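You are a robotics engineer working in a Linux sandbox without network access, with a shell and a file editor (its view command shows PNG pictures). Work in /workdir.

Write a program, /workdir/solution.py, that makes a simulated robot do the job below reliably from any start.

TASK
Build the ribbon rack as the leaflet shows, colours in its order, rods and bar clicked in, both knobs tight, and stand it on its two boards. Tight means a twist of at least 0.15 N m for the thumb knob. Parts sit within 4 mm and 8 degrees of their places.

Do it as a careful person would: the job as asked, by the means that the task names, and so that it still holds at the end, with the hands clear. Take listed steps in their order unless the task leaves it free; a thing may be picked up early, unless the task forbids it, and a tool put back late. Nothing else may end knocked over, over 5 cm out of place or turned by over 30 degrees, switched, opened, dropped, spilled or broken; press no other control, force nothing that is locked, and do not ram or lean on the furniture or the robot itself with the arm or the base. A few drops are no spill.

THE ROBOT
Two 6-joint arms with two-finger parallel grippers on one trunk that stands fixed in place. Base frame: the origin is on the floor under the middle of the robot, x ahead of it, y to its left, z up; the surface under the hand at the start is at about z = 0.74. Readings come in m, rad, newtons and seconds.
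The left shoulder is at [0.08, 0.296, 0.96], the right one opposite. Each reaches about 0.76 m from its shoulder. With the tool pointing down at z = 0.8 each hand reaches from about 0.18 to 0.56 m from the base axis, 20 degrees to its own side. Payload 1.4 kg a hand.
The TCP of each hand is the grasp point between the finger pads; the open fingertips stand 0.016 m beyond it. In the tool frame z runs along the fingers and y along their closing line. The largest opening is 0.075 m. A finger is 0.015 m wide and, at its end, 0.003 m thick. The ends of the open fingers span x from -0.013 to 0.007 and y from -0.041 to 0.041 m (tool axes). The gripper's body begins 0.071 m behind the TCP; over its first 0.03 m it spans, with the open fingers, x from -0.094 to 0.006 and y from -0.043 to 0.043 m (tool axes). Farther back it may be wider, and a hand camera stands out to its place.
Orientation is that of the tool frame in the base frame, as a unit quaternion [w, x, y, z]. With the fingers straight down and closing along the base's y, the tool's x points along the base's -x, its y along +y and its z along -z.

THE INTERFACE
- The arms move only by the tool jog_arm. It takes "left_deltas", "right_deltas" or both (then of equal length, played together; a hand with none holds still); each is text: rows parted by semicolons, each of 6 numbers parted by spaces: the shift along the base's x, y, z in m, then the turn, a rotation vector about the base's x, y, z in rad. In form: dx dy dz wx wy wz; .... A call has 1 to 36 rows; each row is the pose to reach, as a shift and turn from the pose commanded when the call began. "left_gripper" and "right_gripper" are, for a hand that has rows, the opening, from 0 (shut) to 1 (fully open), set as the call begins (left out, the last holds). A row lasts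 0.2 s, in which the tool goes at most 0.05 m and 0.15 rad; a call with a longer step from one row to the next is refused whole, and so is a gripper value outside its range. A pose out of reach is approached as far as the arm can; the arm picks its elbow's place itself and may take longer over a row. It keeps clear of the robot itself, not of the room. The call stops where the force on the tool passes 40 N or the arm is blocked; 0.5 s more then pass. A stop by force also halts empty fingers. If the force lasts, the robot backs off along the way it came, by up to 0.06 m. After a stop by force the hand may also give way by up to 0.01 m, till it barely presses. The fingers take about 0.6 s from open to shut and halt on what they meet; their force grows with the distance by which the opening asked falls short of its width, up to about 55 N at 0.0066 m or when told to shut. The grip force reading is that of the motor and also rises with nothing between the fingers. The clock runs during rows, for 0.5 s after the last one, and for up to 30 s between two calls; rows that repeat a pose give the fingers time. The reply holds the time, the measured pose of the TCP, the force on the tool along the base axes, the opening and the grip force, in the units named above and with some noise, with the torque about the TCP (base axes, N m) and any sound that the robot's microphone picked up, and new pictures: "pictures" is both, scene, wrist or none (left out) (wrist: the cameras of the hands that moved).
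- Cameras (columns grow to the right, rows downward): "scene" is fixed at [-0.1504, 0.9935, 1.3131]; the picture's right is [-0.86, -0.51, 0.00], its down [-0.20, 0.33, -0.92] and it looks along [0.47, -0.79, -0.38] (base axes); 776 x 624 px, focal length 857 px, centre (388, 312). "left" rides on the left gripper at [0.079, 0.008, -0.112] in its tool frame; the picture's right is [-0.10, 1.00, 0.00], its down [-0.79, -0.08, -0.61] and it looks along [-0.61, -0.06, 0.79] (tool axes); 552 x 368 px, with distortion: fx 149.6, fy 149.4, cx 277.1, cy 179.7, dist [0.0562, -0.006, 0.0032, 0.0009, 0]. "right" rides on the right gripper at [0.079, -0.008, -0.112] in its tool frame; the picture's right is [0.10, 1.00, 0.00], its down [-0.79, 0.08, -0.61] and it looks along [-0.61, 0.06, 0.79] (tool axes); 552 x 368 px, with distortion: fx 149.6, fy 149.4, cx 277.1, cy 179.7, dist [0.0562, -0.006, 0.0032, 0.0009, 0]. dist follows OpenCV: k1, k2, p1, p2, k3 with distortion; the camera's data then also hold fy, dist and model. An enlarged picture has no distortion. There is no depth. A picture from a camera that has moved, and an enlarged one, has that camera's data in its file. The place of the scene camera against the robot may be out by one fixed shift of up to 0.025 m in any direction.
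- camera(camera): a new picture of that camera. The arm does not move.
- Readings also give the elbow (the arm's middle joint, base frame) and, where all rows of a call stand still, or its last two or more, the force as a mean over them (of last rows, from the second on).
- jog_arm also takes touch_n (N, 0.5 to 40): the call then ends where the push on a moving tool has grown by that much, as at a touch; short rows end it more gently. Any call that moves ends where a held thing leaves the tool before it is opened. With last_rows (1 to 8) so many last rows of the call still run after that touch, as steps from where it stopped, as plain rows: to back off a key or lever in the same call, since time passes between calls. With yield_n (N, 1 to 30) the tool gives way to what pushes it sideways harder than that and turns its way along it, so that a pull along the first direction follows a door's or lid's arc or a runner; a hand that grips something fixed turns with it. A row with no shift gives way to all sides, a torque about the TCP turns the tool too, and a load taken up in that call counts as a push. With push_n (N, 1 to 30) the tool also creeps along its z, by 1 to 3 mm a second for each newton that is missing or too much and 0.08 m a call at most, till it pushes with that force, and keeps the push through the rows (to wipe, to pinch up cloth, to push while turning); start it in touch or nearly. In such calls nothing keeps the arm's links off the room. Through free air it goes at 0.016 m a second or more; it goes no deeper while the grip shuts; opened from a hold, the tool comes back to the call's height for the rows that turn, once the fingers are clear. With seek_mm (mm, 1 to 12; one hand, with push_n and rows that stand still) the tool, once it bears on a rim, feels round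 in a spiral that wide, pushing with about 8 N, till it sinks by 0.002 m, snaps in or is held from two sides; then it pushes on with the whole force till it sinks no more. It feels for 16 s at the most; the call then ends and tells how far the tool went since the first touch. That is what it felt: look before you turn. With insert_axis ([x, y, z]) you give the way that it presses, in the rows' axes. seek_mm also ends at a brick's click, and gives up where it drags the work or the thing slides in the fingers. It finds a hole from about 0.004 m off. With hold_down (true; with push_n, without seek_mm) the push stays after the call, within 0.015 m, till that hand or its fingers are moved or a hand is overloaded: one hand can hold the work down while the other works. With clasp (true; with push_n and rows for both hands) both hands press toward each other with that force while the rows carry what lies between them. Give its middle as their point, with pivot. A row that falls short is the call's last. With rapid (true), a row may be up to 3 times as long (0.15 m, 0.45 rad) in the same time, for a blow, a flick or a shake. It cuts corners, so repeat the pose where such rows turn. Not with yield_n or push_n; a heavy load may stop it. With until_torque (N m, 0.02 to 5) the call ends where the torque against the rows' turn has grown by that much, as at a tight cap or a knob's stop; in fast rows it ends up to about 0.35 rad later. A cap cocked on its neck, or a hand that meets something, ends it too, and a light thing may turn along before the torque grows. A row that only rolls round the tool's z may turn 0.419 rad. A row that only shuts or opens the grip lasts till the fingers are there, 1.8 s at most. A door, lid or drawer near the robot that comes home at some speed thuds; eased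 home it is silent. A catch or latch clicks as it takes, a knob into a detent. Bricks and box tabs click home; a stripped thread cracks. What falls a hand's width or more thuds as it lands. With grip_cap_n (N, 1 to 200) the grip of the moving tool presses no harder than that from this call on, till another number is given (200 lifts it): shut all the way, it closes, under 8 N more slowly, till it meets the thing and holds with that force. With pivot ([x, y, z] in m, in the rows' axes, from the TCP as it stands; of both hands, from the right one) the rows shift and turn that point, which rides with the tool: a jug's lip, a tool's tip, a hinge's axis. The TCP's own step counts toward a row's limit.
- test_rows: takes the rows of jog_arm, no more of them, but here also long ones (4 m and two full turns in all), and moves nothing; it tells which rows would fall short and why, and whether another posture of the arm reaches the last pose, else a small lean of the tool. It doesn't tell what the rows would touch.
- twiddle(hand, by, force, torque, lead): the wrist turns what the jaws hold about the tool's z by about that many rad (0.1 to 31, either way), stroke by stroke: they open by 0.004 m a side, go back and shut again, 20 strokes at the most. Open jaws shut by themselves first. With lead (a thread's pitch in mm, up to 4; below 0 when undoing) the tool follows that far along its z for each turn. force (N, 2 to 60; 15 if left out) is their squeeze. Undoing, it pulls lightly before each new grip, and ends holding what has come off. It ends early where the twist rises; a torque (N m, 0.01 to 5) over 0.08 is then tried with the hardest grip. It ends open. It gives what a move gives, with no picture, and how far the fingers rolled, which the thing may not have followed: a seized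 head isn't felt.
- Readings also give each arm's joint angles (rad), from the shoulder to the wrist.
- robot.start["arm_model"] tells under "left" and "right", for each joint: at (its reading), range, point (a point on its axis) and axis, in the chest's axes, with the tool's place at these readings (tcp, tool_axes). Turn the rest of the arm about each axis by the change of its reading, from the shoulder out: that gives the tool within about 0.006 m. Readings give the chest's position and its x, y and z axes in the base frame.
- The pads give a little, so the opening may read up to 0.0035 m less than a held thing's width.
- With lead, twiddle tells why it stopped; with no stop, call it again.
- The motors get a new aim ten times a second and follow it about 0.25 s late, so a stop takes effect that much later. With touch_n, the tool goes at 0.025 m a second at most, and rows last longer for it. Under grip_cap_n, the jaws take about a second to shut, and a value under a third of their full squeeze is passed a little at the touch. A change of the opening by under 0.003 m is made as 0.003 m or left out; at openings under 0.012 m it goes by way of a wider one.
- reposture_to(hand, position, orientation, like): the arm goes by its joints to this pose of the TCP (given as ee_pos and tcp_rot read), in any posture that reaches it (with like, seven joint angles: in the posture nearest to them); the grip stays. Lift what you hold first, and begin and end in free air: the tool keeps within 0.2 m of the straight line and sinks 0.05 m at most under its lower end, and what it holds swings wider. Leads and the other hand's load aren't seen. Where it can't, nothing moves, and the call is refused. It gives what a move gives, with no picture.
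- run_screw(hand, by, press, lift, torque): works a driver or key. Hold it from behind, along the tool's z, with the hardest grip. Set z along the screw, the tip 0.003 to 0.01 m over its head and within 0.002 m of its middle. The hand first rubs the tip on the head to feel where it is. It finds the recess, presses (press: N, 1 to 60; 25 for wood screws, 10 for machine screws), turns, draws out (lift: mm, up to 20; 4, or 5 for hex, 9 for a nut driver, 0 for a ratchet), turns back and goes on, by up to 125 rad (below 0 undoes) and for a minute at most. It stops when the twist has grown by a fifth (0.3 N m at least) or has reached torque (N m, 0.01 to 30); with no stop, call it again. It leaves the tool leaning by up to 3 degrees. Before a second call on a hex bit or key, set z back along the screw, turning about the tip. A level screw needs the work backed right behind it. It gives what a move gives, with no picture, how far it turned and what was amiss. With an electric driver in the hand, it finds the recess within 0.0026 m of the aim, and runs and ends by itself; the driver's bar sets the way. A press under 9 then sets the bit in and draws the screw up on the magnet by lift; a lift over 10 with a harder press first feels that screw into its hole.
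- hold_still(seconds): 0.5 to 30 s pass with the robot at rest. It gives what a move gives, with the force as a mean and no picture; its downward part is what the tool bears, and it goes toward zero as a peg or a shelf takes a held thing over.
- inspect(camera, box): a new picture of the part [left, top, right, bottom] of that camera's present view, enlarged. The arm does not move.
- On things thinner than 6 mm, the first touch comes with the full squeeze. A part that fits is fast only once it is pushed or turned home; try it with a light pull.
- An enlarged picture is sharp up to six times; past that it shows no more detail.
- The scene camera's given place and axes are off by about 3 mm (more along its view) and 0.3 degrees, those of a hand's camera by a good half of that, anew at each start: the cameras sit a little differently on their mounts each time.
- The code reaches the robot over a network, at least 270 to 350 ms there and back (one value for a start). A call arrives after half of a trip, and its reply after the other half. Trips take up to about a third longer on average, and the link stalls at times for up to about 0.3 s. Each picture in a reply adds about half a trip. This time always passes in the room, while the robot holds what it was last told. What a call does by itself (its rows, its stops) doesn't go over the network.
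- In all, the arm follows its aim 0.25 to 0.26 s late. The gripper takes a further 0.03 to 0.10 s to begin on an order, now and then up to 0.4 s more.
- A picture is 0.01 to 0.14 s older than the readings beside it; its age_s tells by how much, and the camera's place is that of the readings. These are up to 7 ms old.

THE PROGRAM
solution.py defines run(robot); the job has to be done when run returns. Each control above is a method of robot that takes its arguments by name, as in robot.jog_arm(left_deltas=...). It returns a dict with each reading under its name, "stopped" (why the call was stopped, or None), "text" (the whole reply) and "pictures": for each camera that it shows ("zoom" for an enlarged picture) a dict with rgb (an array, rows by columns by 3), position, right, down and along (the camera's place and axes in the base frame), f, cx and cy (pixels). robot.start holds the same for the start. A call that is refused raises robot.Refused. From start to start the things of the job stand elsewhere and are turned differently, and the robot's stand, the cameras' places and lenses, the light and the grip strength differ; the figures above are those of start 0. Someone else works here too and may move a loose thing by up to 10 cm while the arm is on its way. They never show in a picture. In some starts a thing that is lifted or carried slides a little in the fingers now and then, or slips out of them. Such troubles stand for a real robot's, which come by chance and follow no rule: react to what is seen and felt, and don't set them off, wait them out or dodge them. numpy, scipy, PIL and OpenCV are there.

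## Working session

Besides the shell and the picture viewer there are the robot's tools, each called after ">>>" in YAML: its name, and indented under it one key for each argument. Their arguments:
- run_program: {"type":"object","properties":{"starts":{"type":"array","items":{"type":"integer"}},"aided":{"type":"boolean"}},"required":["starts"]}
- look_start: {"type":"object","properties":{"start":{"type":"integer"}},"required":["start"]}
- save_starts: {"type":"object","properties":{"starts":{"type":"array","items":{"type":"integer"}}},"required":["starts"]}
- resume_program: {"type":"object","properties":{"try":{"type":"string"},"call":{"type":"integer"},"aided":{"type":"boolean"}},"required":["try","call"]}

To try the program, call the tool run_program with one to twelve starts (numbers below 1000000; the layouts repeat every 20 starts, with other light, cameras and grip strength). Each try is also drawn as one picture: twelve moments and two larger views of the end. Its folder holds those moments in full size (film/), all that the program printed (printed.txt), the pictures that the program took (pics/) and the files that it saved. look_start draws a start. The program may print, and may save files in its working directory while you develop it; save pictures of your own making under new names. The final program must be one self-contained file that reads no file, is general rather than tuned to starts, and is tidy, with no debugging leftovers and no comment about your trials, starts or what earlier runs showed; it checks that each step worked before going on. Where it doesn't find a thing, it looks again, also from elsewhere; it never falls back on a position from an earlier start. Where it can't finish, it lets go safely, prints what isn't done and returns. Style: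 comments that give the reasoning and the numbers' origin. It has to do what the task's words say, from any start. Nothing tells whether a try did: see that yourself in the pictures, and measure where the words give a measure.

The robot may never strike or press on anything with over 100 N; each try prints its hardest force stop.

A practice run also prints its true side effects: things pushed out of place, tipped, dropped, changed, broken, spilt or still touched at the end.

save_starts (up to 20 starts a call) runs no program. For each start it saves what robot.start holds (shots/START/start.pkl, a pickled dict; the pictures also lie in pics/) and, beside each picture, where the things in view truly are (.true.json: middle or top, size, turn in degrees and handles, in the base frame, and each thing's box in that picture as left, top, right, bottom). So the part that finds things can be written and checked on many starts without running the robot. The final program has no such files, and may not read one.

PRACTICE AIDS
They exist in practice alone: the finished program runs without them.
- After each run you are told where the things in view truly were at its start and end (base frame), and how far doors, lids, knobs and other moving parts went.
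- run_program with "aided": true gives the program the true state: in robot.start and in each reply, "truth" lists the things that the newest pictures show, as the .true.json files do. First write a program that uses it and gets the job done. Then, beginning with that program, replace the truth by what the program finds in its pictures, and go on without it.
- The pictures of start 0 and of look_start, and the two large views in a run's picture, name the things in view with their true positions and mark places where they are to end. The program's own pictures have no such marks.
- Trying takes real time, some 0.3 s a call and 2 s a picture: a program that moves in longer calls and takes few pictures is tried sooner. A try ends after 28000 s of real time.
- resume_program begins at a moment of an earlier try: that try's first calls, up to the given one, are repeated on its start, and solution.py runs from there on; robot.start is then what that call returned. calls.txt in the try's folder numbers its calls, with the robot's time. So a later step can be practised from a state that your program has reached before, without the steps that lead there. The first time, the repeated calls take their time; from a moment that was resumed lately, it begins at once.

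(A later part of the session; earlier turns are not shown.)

>>> run_program:
  starts: [0,14]
  aided: true

```text
start 0: the program ran to its end; ended at 406 s after 163 calls; force stops 0; side effects: none; picture: runs/015_start0/film.png
truly, at the start (base frame, m): rack end board middle [0.434, 0.014, 0.747], turned 135.0 degrees; closing board middle [0.386, -0.151, 0.751], turned -89.0 degrees; ribbon roll middle [0.354, 0.196, 0.753], turned -91.0 degrees; ribbon roll middle [0.519, 0.277, 0.755], turned -91.0 degrees; ribbon roll middle [0.273, 0.282, 0.756], turned -91.0 degrees; ribbon roll middle [0.436, 0.195, 0.757], turned -91.0 degrees; ribbon roll middle [0.355, 0.28, 0.757], turned -91.0 degrees; ribbon roll middle [0.272, 0.198, 0.756], turned -91.0 degrees; ribbon roll middle [0.437, 0.279, 0.755], turned -91.0 degrees; ribbon roll middle [0.518, 0.193, 0.753], turned -91.0 degrees; reel rod middle [0.533, -0.186, 0.81], turned -89.0 degrees; thumb knob middle [0.399, -0.26, 0.751], turned 70.0 degrees; reel rod middle [0.534, -0.241, 0.81], turned -89.0 degrees; thumb knob middle [0.471, -0.236, 0.751], turned 37.0 degrees; guide bar middle [0.532, -0.131, 0.804], turned -89.0 degrees; reel tray middle [0.396, 0.237, 0.745], turned -91.0 degrees
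truly, at the end (base frame, m): rack end board middle [0.327, -0.013, 0.747], turned -91.0 degrees; closing board middle [0.386, -0.151, 0.751], turned -89.0 degrees; ribbon roll middle [0.354, 0.196, 0.753], turned -91.0 degrees; ribbon roll middle [0.519, 0.277, 0.755], turned -91.0 degrees; ribbon roll middle [0.273, 0.282, 0.756], turned -91.0 degrees; ribbon roll middle [0.436, 0.195, 0.757], turned -91.0 degrees; ribbon roll middle [0.377, -0.01, 0.767], turned -113.0 degrees; ribbon roll middle [0.272, 0.198, 0.756], turned -91.0 degrees; ribbon roll middle [0.437, 0.279, 0.755], turned -91.0 degrees; ribbon roll middle [0.518, 0.193, 0.753], turned -91.0 degrees; reel rod middle [0.311, -0.01, 0.807], turned -7.0 degrees; thumb knob middle [0.399, -0.26, 0.751], turned 70.0 degrees; reel rod middle [0.377, -0.011, 0.807], turned 1.0 degrees; thumb knob middle [0.471, -0.237, 0.751], turned 37.0 degrees; guide bar middle [0.259, -0.009, 0.8], turned 36.0 degrees; rod tray middle [0.42, -0.187, 0.749], turned -89.0 degrees
While putting on the purple roll: the teal board is not where it was.
Traceback (most recent call last):
  File "solution.py", line 1614, in run
    _run(_Robot(robot))
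    ~~~~^^^^^^^^^^^^^^^
  File "solution.py", line 1518, in run
    job.persist(name, step)
    ~~~~~~~~~~~^^^^^^^^^^^^
  File "solution.py", line 1507, in persist
    return step()
  File "solution.py", line 1457, in thread
    arm, aim = self.bring(roll, Goal(rod, spun(pose(start * UP)), top + 15 * MM))
               ~~~~~~~~~~^^^^^^^^^^^^^^^^^^^^^^^^^^^^^^^^^^^^^^^^^^^^^^^^^^^^^^^^
  File "solution.py", line 1351, in bring
    arm, seat = self.fetch(part, goal)
                ~~~~~~~~~~^^^^^^^^^^^^
  File "solution.py", line 1316, in fetch
    choice = self.choose(part, goal) or self.choose(part, self.stopover(part, goal))
                                                          ~~~~~~~~~~~~~^^^^^^^^^^^^
  File "solution.py", line 1347, in stopover
    raise Trouble(f"the {part.name} cannot be reached")
sol.Trouble: the purple roll cannot be reached

calls 163 pics 72 cpu 36

start 14: the program ran to its end; ended at 444 s after 198 calls; force stops 0; side effects: none; picture: runs/015_start14/film.png
truly, at the start (base frame, m): rack end board middle [0.343, 0.007, 0.747], turned -67.0 degrees; closing board middle [0.307, -0.209, 0.751], turned -88.0 degrees; ribbon roll middle [0.311, 0.169, 0.753], turned -90.0 degrees; ribbon roll middle [0.475, 0.252, 0.755], turned -90.0 degrees; ribbon roll middle [0.229, 0.253, 0.756], turned -90.0 degrees; ribbon roll middle [0.393, 0.168, 0.757], turned -90.0 degrees; ribbon roll middle [0.311, 0.253, 0.757], turned -90.0 degrees; ribbon roll middle [0.229, 0.169, 0.756], turned -90.0 degrees; ribbon roll middle [0.393, 0.252, 0.755], turned -90.0 degrees; ribbon roll middle [0.475, 0.168, 0.753], turned -90.0 degrees; reel rod middle [0.454, -0.242, 0.81], turned -88.0 degrees; thumb knob middle [0.289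, -0.419, 0.747], turned -146.0 degrees; reel rod middle [0.455, -0.297, 0.81], turned -88.0 degrees; thumb knob middle [0.514, -0.342, 0.747], turned -72.0 degrees; guide bar middle [0.452, -0.187, 0.804], turned -88.0 degrees; reel tray middle [0.352, 0.211, 0.745], turned -90.0 degrees
truly, at the end (base frame, m): rack end board middle [0.322, -0.013, 0.747], turned -91.0 degrees; closing board middle [0.307, -0.209, 0.751], turned -89.0 degrees; ribbon roll middle [0.306, -0.01, 0.763], turned -86.0 degrees; ribbon roll middle [0.475, 0.252, 0.755], turned -90.0 degrees; ribbon roll middle [0.229, 0.253, 0.756], turned -90.0 degrees; ribbon roll middle [0.393, 0.168, 0.757], turned -90.0 degrees; ribbon roll middle [0.372, -0.01, 0.767], turned -87.0 degrees; ribbon roll middle [0.229, 0.169, 0.756], turned -90.0 degrees; ribbon roll middle [0.393, 0.252, 0.755], turned -90.0 degrees; ribbon roll middle [0.475, 0.168, 0.753], turned -90.0 degrees; reel rod middle [0.372, -0.01, 0.807], turned 3.0 degrees; reel rod middle [0.306, -0.01, 0.807], turned -14.0 degrees; thumb knob middle [0.514, -0.342, 0.747], turned -72.0 degrees; guide bar middle [0.254, -0.009, 0.8], turned 33.0 degrees; rod tray middle [0.342, -0.245, 0.749], turned -89.0 degrees; reel tray middle [0.352, 0.211, 0.745], turned -90.0 degrees
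While putting on the red roll: the teal board is not where it was.
Traceback (most recent call last):
  File "solution.py", line 1614, in run
    _run(_Robot(robot))
    ~~~~^^^^^^^^^^^^^^^
  File "solution.py", line 1518, in run
    job.persist(name, step)
    ~~~~~~~~~~~^^^^^^^^^^^^
  File "solution.py", line 1507, in persist
    return step()
  File "solution.py", line 1457, in thread
    arm, aim = self.bring(roll, Goal(rod, spun(pose(start * UP)), top + 15 * MM))
               ~~~~~~~~~~^^^^^^^^^^^^^^^^^^^^^^^^^^^^^^^^^^^^^^^^^^^^^^^^^^^^^^^^
  File "solution.py", line 1351, in bring
    arm, seat = self.fetch(part, goal)
                ~~~~~~~~~~^^^^^^^^^^^^
  File "solution.py", line 1316, in fetch
    choice = self.choose(part, goal) or self.choose(part, self.stopover(part, goal))
                                                          ~~~~~~~~~~~~~^^^^^^^^^^^^
  File "solution.py", line 1347, in stopover
    raise Trouble(f"the {part.name} cannot be reached")
sol.Trouble: the red roll cannot be reached

calls 198 pics 93 cpu 56
```

```bash
cd /workdir && wc -l src/*.py && cat tr.sh && cat src/a_head.py src/b_belief.py src/c_shapes.py
```

```text
  120 src/a_head.py
   87 src/b_belief.py
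  183 src/c_shapes.py
  259 src/d_vision.py
  274 src/e_arm.py
  121 src/f_find.py
  120 src/g_plan.py
  347 src/h_job.py
  100 src/z_dev.py
 1611 total
#!/bin/bash
# tr.sh run from to : compact trace
awk -v a=$2 -v b=$3 '{n=substr($1,2,length($1)-2)+0; if(n>=a && n<=b) print}' runs/$1/trace.txt | grep -v '  took' | sed -E "s/ +/ /g; s/\{'(left|right)_gripper': /{g /; s/jog_ //" | cut -c1-${4:-150}
"""Builds the ribbon rack and stands it up.

The arms' readings are off by degrees and millimetres, while the fits allow about one millimetre. So every part is
matched edge by edge in enlarged pictures of the hand cameras, and one Kalman filter learns from these matches where
the parts are, how they lie in the fingers and how each arm's readings err.
"""
from functools import partial

import cv2
import numpy as np
from scipy.linalg import block_diag
from scipy.ndimage import gaussian_filter1d, map_coordinates
from scipy.spatial import ConvexHull
from scipy.spatial.transform import Rotation

MM = 0.001
DEG = np.pi / 180
UP = np.array([0.0, 0.0, 1.0])
TABLE = 0.74            # given; an error in it is taken up by the arms' estimated offsets
TRAY = TABLE + 4 * MM   # floor of both trays


class Mishap(Exception):
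    """Something is not as it should be, so the present step has to be begun again."""


class Trouble(Exception):
    """A step could not be done, even after trying again."""


# ---------------------------------------------------------------------------------------------------------------------
# Poses are 4 x 4 matrices. A twist is a small shift and turn (6 numbers) along the base axes.

def turn(vector):
    return Rotation.from_rotvec(vector).as_matrix()


def turn_of(matrix):
    return Rotation.from_matrix(matrix).as_rotvec()


def pose(position=(0, 0, 0), axes=None):
    result = np.eye(4)
    result[:3, 3] = position
    if axes is not None:
        result[:3, :3] = axes
    return result


def inverse(frame):
    return pose(-frame[:3, :3].T @ frame[:3, 3], frame[:3, :3].T)


def put(frame, points):
    return np.asarray(points) @ frame[:3, :3].T + frame[:3, 3]


def nudged(frame, twist):
    return pose(frame[:3, 3] + twist[:3], turn(twist[3:]) @ frame[:3, :3])


def shifted(frame, shift):
    return pose(frame[:3, 3] + shift, frame[:3, :3])


def twist_between(start, end):
    return np.r_[end[:3, 3] - start[:3, 3], turn_of(end[:3, :3] @ start[:3, :3].T)]


def steps(start, end, stride):
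    """Poses on the straight way from one to the other, at most `stride` and 0.12 rad apart."""
    leg = twist_between(start, end)
    count = int(np.ceil(max(np.linalg.norm(leg[:3]) / stride, np.linalg.norm(leg[3:]) / 0.12, 1)))
    return [nudged(start, leg * (step + 1) / count) for step in range(count)]


def lever(offset):
    """Matrix that restates a twist for a point that lies `offset` away."""
    result = np.eye(6)
    result[:3, 3:] = np.cross(np.eye(3), offset).T
    return result


def squared_up(matrix):
    """Nearest true rotation to a matrix of rounded axes."""
    left, _, right = np.linalg.svd(matrix)
    return left @ right


def unit(vectors):
    return vectors / np.maximum(np.linalg.norm(vectors, axis=-1, keepdims=True), 1e-12)


def wrapped(angle):
    return (angle + np.pi) % (2 * np.pi) - np.pi


def yaw_of(direction):
    return np.arctan2(direction[1], direction[0])


def angle_between(a, b):
    return np.arctan2(np.linalg.norm(np.cross(a, b)), np.dot(a, b))


def swing(start, end):
    """Shortest rotation that takes one direction to another."""
    return turn(unit(np.cross(start, end)) * angle_between(start, end))


def tool_axes(yaw, pitch=0.0):
    """Fingers down, camera looking toward `yaw`; `pitch` leans the fingertips that way."""
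    return turn(yaw * UP) @ turn([0, -pitch, 0]) @ np.diag([-1.0, 1.0, -1.0])


def doubt(across, along, tilt, spin):
    """Standard deviations of a pose in its own axes: mm across and along its z, degrees across and about its z."""
    return np.array([across * MM, across * MM, along * MM, tilt * DEG, tilt * DEG, spin * DEG])


# ---------------------------------------------------------------------------------------------------------------------
# What is known, and how well.

class Belief:
    """Kalman filter over the errors of all its members, which keep their own best estimates."""

    def __init__(self):
        self.cov = np.zeros((0, 0))
        self.members = []

    def enrol(self, member, sigma):
        """Makes room for a member's errors, and tells where."""
        self.cov = block_diag(self.cov, np.diag(np.square(sigma)))
        self.members.append(member)
        return slice(len(self.cov) - len(sigma), len(self.cov))

    def learn(self, observe):
        """Takes in a measurement. `observe` gives, at the present estimates, how the errors move the measured
        quantity, the measurement's inverse covariance, and that times what the estimates miss. First corrections are
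        too large for one straight step, so it is repeated."""
        total = np.zeros(len(self.cov))
        for _ in range(3):
            sway, weight, pull = observe()
            spread = self.cov @ sway.T
            gain = spread @ np.linalg.inv(np.eye(len(pull)) + weight @ sway @ spread)
            step = gain @ (pull + weight @ sway @ total) - total
            total += step
            for member in self.members:
                member.correct(step[member.slot])
        self.cov -= gain @ weight @ spread.T
        self.cov = (self.cov + self.cov.T) / 2


class Frame:
    """An uncertain pose that rides on a parent: an arm, another frame, or the table (None)."""

    def __init__(self, belief, parent=None, local=None, sigma=np.zeros(6)):
        self.belief = belief
        self.parent = parent
        self.local = pose() if local is None else local
        self.slot = belief.enrol(self, sigma)

    @property
    def pose(self):
        return self.local if self.parent is None else self.parent.pose @ self.local

    @property
    def position(self):
        return self.pose[:3, 3]

    @property
    def axis(self):
        return self.pose[:3, 2]

    def sway(self, point):
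        """How the filter's errors move this frame, as a twist at `point`."""
        result = np.zeros((6, len(self.belief.cov))) if self.parent is None else self.parent.sway(point)
        here = self.pose
        result[:, self.slot] += lever(point - here[:3, 3]) @ np.kron(np.eye(2), here[:3, :3])
        return result

    def correct(self, step):
        self.local = self.local @ pose(step[:3], turn(step[3:]))

    def loosen(self, sigma):
        """It may have moved by about this much since it was last seen."""
        self.belief.cov[self.slot, self.slot] += np.diag(np.square(sigma))

    def assume(self, parent, local, sigma):
        """Forgets the estimate and starts from this one."""
        self.parent, self.local = parent, local
        self.belief.cov[self.slot, :] = 0
        self.belief.cov[:, self.slot] = 0
        self.loosen(sigma)

    def attach(self, parent):
        """Rides on another parent from now on; what is known of its pose carries over."""
        here = self.pose
        sway = self.sway(here[:3, 3])
        if parent is not None:
            sway -= parent.sway(here[:3, 3])
        change = np.eye(len(self.belief.cov))
        change[self.slot] = np.kron(np.eye(2), here[:3, :3].T) @ sway
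        self.belief.cov = change @ self.belief.cov @ change.T
        self.parent, self.local = parent, here if parent is None else inverse(parent.pose) @ here


# ---------------------------------------------------------------------------------------------------------------------
# The parts' shapes, measured in enlarged pictures. z runs along the rods.

# Paint: hue in degrees, its tolerance, and the least saturation (about two thirds of what the part shows).
PAINTS = {"teal": (185, 22, 0.26), "wood": (31, 11, 0.25), "red": (-2, 13, 0.40), "orange": (22, 10, 0.42),
          "yellow": (48, 11, 0.45), "green": (133, 26, 0.26), "blue": (225, 16, 0.38), "purple": (269, 20, 0.30),
          "pink": (333, 14, 0.24)}

# Boards: origin under the middle, x toward the square-cornered edge that they stand on, y away from the bar.
BOARD_WIDTH, BOARD_LENGTH, BOARD_THICK = 58 * MM, 172 * MM, 14 * MM
HOLES = {name: np.array([-3, y, 0]) * MM for name, y in (("bar", -68), ("middle", -16), ("far", 50))}
# Rods and bar: origin at the lower shoulder, which comes to rest on the teal board.
TENON, SPAN, STUD, PIN = 12 * MM, 92 * MM, 25 * MM, 12 * MM
ROLL_RADIUS = 26 * MM
ROLL_HEIGHTS = {"red": 18 * MM, "orange": 22 * MM, "yellow": 24 * MM, "green": 26 * MM,
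                "purple": 26 * MM, "blue": 24 * MM, "pink": 22 * MM, "black": 18 * MM}
KNOB_RADIUS, KNOB_HEIGHT = 12.6 * MM, 15 * MM
TRAY_WIDTH, TRAY_RIM = 180 * MM, 11 * MM

EDGE_STEP = 1 * MM
# One row for each point on an edge. `out` leads off the painted face; `border` tells that the paint ends there.
EDGE = np.dtype([("at", float, 3), ("along", float, 3), ("out", float, 3), ("paint", "U8"), ("border", bool)])


def edges(at, along, out, paint, border=True):
    result = np.zeros(len(at), EDGE)
    result["at"], result["along"], result["out"], result["paint"], result["border"] = at, along, out, paint, border
    return result


def circle(radius, centre=(0, 0), start=0.0, sweep=2 * np.pi):
    count = int(max(24, radius * sweep / EDGE_STEP))
    angles = start + sweep * (np.arange(count) + 0.5) / count
    return np.asarray(centre)[:2] + radius * np.c_[np.cos(angles), np.sin(angles)]


def screens(planes, eye, points):
    """Which points a convex body hides from the eye. It is given by its planes: normal . x + offset <= 0 inside."""
    at_eye = planes[:, :3] @ eye + planes[:, 3]
    closing = at_eye - (points @ planes[:, :3].T + planes[:, 3])
    share = at_eye / np.where(np.abs(closing) < 1e-12, 1e-12, closing)
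    enter = np.where(closing >= 0, share, 0).max(axis=1)
    leave = np.where(closing < 0, share, 1).min(axis=1)
    return np.maximum(enter, 0) < np.minimum(leave, 1)


class Prism:
    """A convex outline (anticlockwise) drawn out along z. `rims` tells whether its lower and upper rim show clearly."""

    def __init__(self, outline, low, high, paint, rims=(True, True)):
        self.low, self.high, self.paint, self.rims = low, high, paint, rims
        self.corners = np.c_[outline, np.zeros(len(outline))]
        sides = np.roll(self.corners, -1, axis=0) - self.corners
        self.normals = np.cross(unit(sides), UP)
        counts = np.maximum(1, np.round(np.linalg.norm(sides, axis=1) / EDGE_STEP)).astype(int)
        self.side = np.repeat(np.arange(len(sides)), counts)
        shares = np.concatenate([(np.arange(count) + 0.5) / count for count in counts])
        self.rim = self.corners[self.side] + shares[:, None] * sides[self.side]
        offsets = -(self.normals * self.corners).sum(axis=1)
        self.planes = np.r_[np.c_[self.normals, offsets], [[0, 0, 1, -high], [0, 0, -1, low]]]
        # The skin is a sparse set of points on the surface, for measuring how near a hand comes.
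        loop = self.rim[::4]
        self.skin = np.concatenate([loop + z * UP for z in np.linspace(low, high, 2 + int((high - low) / (8 * MM)))]
                                   + [loop[::2] * share + high * UP for share in (0.2, 0.6)])

    def edges(self, eye):
        facing = (self.normals * (eye - self.corners)).sum(axis=1) > 0
        front, out = facing[self.side], self.normals[self.side]
        found = []
        for height, way, clear in ((self.low, -1, self.rims[0]), (self.high, 1, self.rims[1])):
            face_seen = (eye[2] - height) * way > 0
            rim = edges(self.rim + height * UP, np.cross(UP, out), out if face_seen else way * UP, self.paint,
                        front != face_seen)
            found.append(rim[clear & (front | face_seen)])
        heights = np.arange(self.low + EDGE_STEP / 2, self.high, EDGE_STEP)[:, None]
        for corner in np.flatnonzero(facing != np.roll(facing, 1)):
            out = unit(self.normals[corner] + self.normals[corner - 1])
            found.append(edges(self.corners[corner] + heights * UP, UP, out, self.paint))
        return np.concatenate(found)


class Marking:
    """Edges that hide nothing: a ring on a face, or a traced line."""

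    planes, skin = None, np.zeros((0, 3))

    def __init__(self, points, seen_from=None):
        self.points, self.seen_from = points, seen_from

    def edges(self, eye):
        if self.seen_from is None:
            return self.points
        # A face that is seen at a grazing angle shows its markings too squashed to use.
        return self.points[unit(eye - self.points["at"]) @ self.seen_from > 0.2]


def drum(radius, low, high, paint, rims=(True, True)):
    return Prism(circle(radius), low, high, paint, rims)


def ring(radius, height, paint, painted_inside, centre=(0, 0), face=1):
    flat = circle(radius, centre)
    out = unit(np.c_[flat - np.asarray(centre)[:2], np.zeros(len(flat))])
    points = edges(np.c_[flat, np.full(len(flat), height)], np.cross(UP, out), out if painted_inside else -out, paint)
    return Marking(points, face * UP)


def board_shape(paint, bore):
    x, y, wide, tight = BOARD_WIDTH / 2, BOARD_LENGTH / 2, 24 * MM, 11.6 * MM
    outline = np.r_[[[x, -y], [x, y]], circle(wide, (wide - x, y - wide), np.pi / 2, np.pi / 2),
                    circle(tight, (tight - x, tight - y), np.pi, np.pi / 2)]
    # The paint ends at the foot of each hole's 1 mm chamfer.
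    holes = [ring(bore, BOARD_THICK - 1 * MM, paint, False, centre) for centre in HOLES.values()]
    return [Prism(outline, 0, BOARD_THICK, paint)] + holes


def rod_shape(paint, radius, tip):
    chamfer = 1.2 * MM
    return [drum(4 * MM, chamfer - TENON, 0, paint, (True, False)),
            drum(radius, 0, SPAN - chamfer, paint),
            drum(3 * MM, SPAN, SPAN + tip - chamfer, "metal", (False, False)),
            drum(3 * MM - chamfer, SPAN + tip - chamfer / 2, SPAN + tip, "metal", (False, True))]


def roll_shape(colour):
    height = ROLL_HEIGHTS[colour]
    # Each face is a coloured ring between a cream hub and a cream rim.
    faces = [ring(radius, z, colour, inside, face=face) for radius, inside in ((11 * MM, False), (24 * MM, True))
             for z, face in ((height, 1), (0, -1))]
    return [drum(25.2 * MM, 2 * MM, height - 2 * MM, colour, (False, False))] + faces


def tray_shape(length):
    """Only the rim matters. Origin in the middle, x along the tray."""
    corners = np.array([[1, -1], [1, 1], [-1, 1], [-1, -1]]) * [length / 2, TRAY_WIDTH / 2]
    shape = Prism(corners, 0, TRAY_RIM, "metal")
    shape.skin = shape.rim[::3] + TRAY_RIM * UP
    return [shape]


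def knob_shape():
    return [drum(KNOB_RADIUS, 3 * MM, KNOB_HEIGHT, "red")]


class Part(Frame):
    """A frame with a shape. It takes part in pictures only once it has been found."""

    def __init__(self, belief, kind, name, shape, paint):
        super().__init__(belief)
        self.kind, self.name, self.shape, self.paint = kind, name, shape, paint
        self.skin = np.concatenate([piece.skin for piece in shape])
        self.found = False
        self.sunk = False       # a rod's tenon is out of sight in a socket

    def loosen(self, sigma):
        # How a round part is turned about its axis neither shows nor matters.
        super().loosen(sigma * [1, 1, 1, 1, 1, self.kind not in ("rod", "roll", "knob")])

    def rides_on(self, carrier):
        return self.parent is carrier or isinstance(self.parent, Part) and self.parent.rides_on(carrier)

    def edges(self, eye):
        """The edges that face the eye, in base axes."""
        here = self.pose
        result = np.concatenate([piece.edges(put(inverse(here), eye)) for piece in self.shape])
        if self.sunk:
            result = result[result["at"][:, 2] > -0.1 * MM]
        result["at"] = put(here, result["at"])
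        result["along"] = result["along"] @ here[:3, :3].T
        result["out"] = result["out"] @ here[:3, :3].T
        return result

    def hides(self, eye, points, margin):
        """Which points lie behind this part, grown by `margin`."""
        back = inverse(self.pose)
        eye, points = put(back, eye), put(back, points)
        hidden = np.zeros(len(points), bool)
        for piece in self.shape:
            if piece.planes is not None:
                hidden |= screens(piece.planes - [0, 0, 0, margin], eye, points)
        return hidden
```

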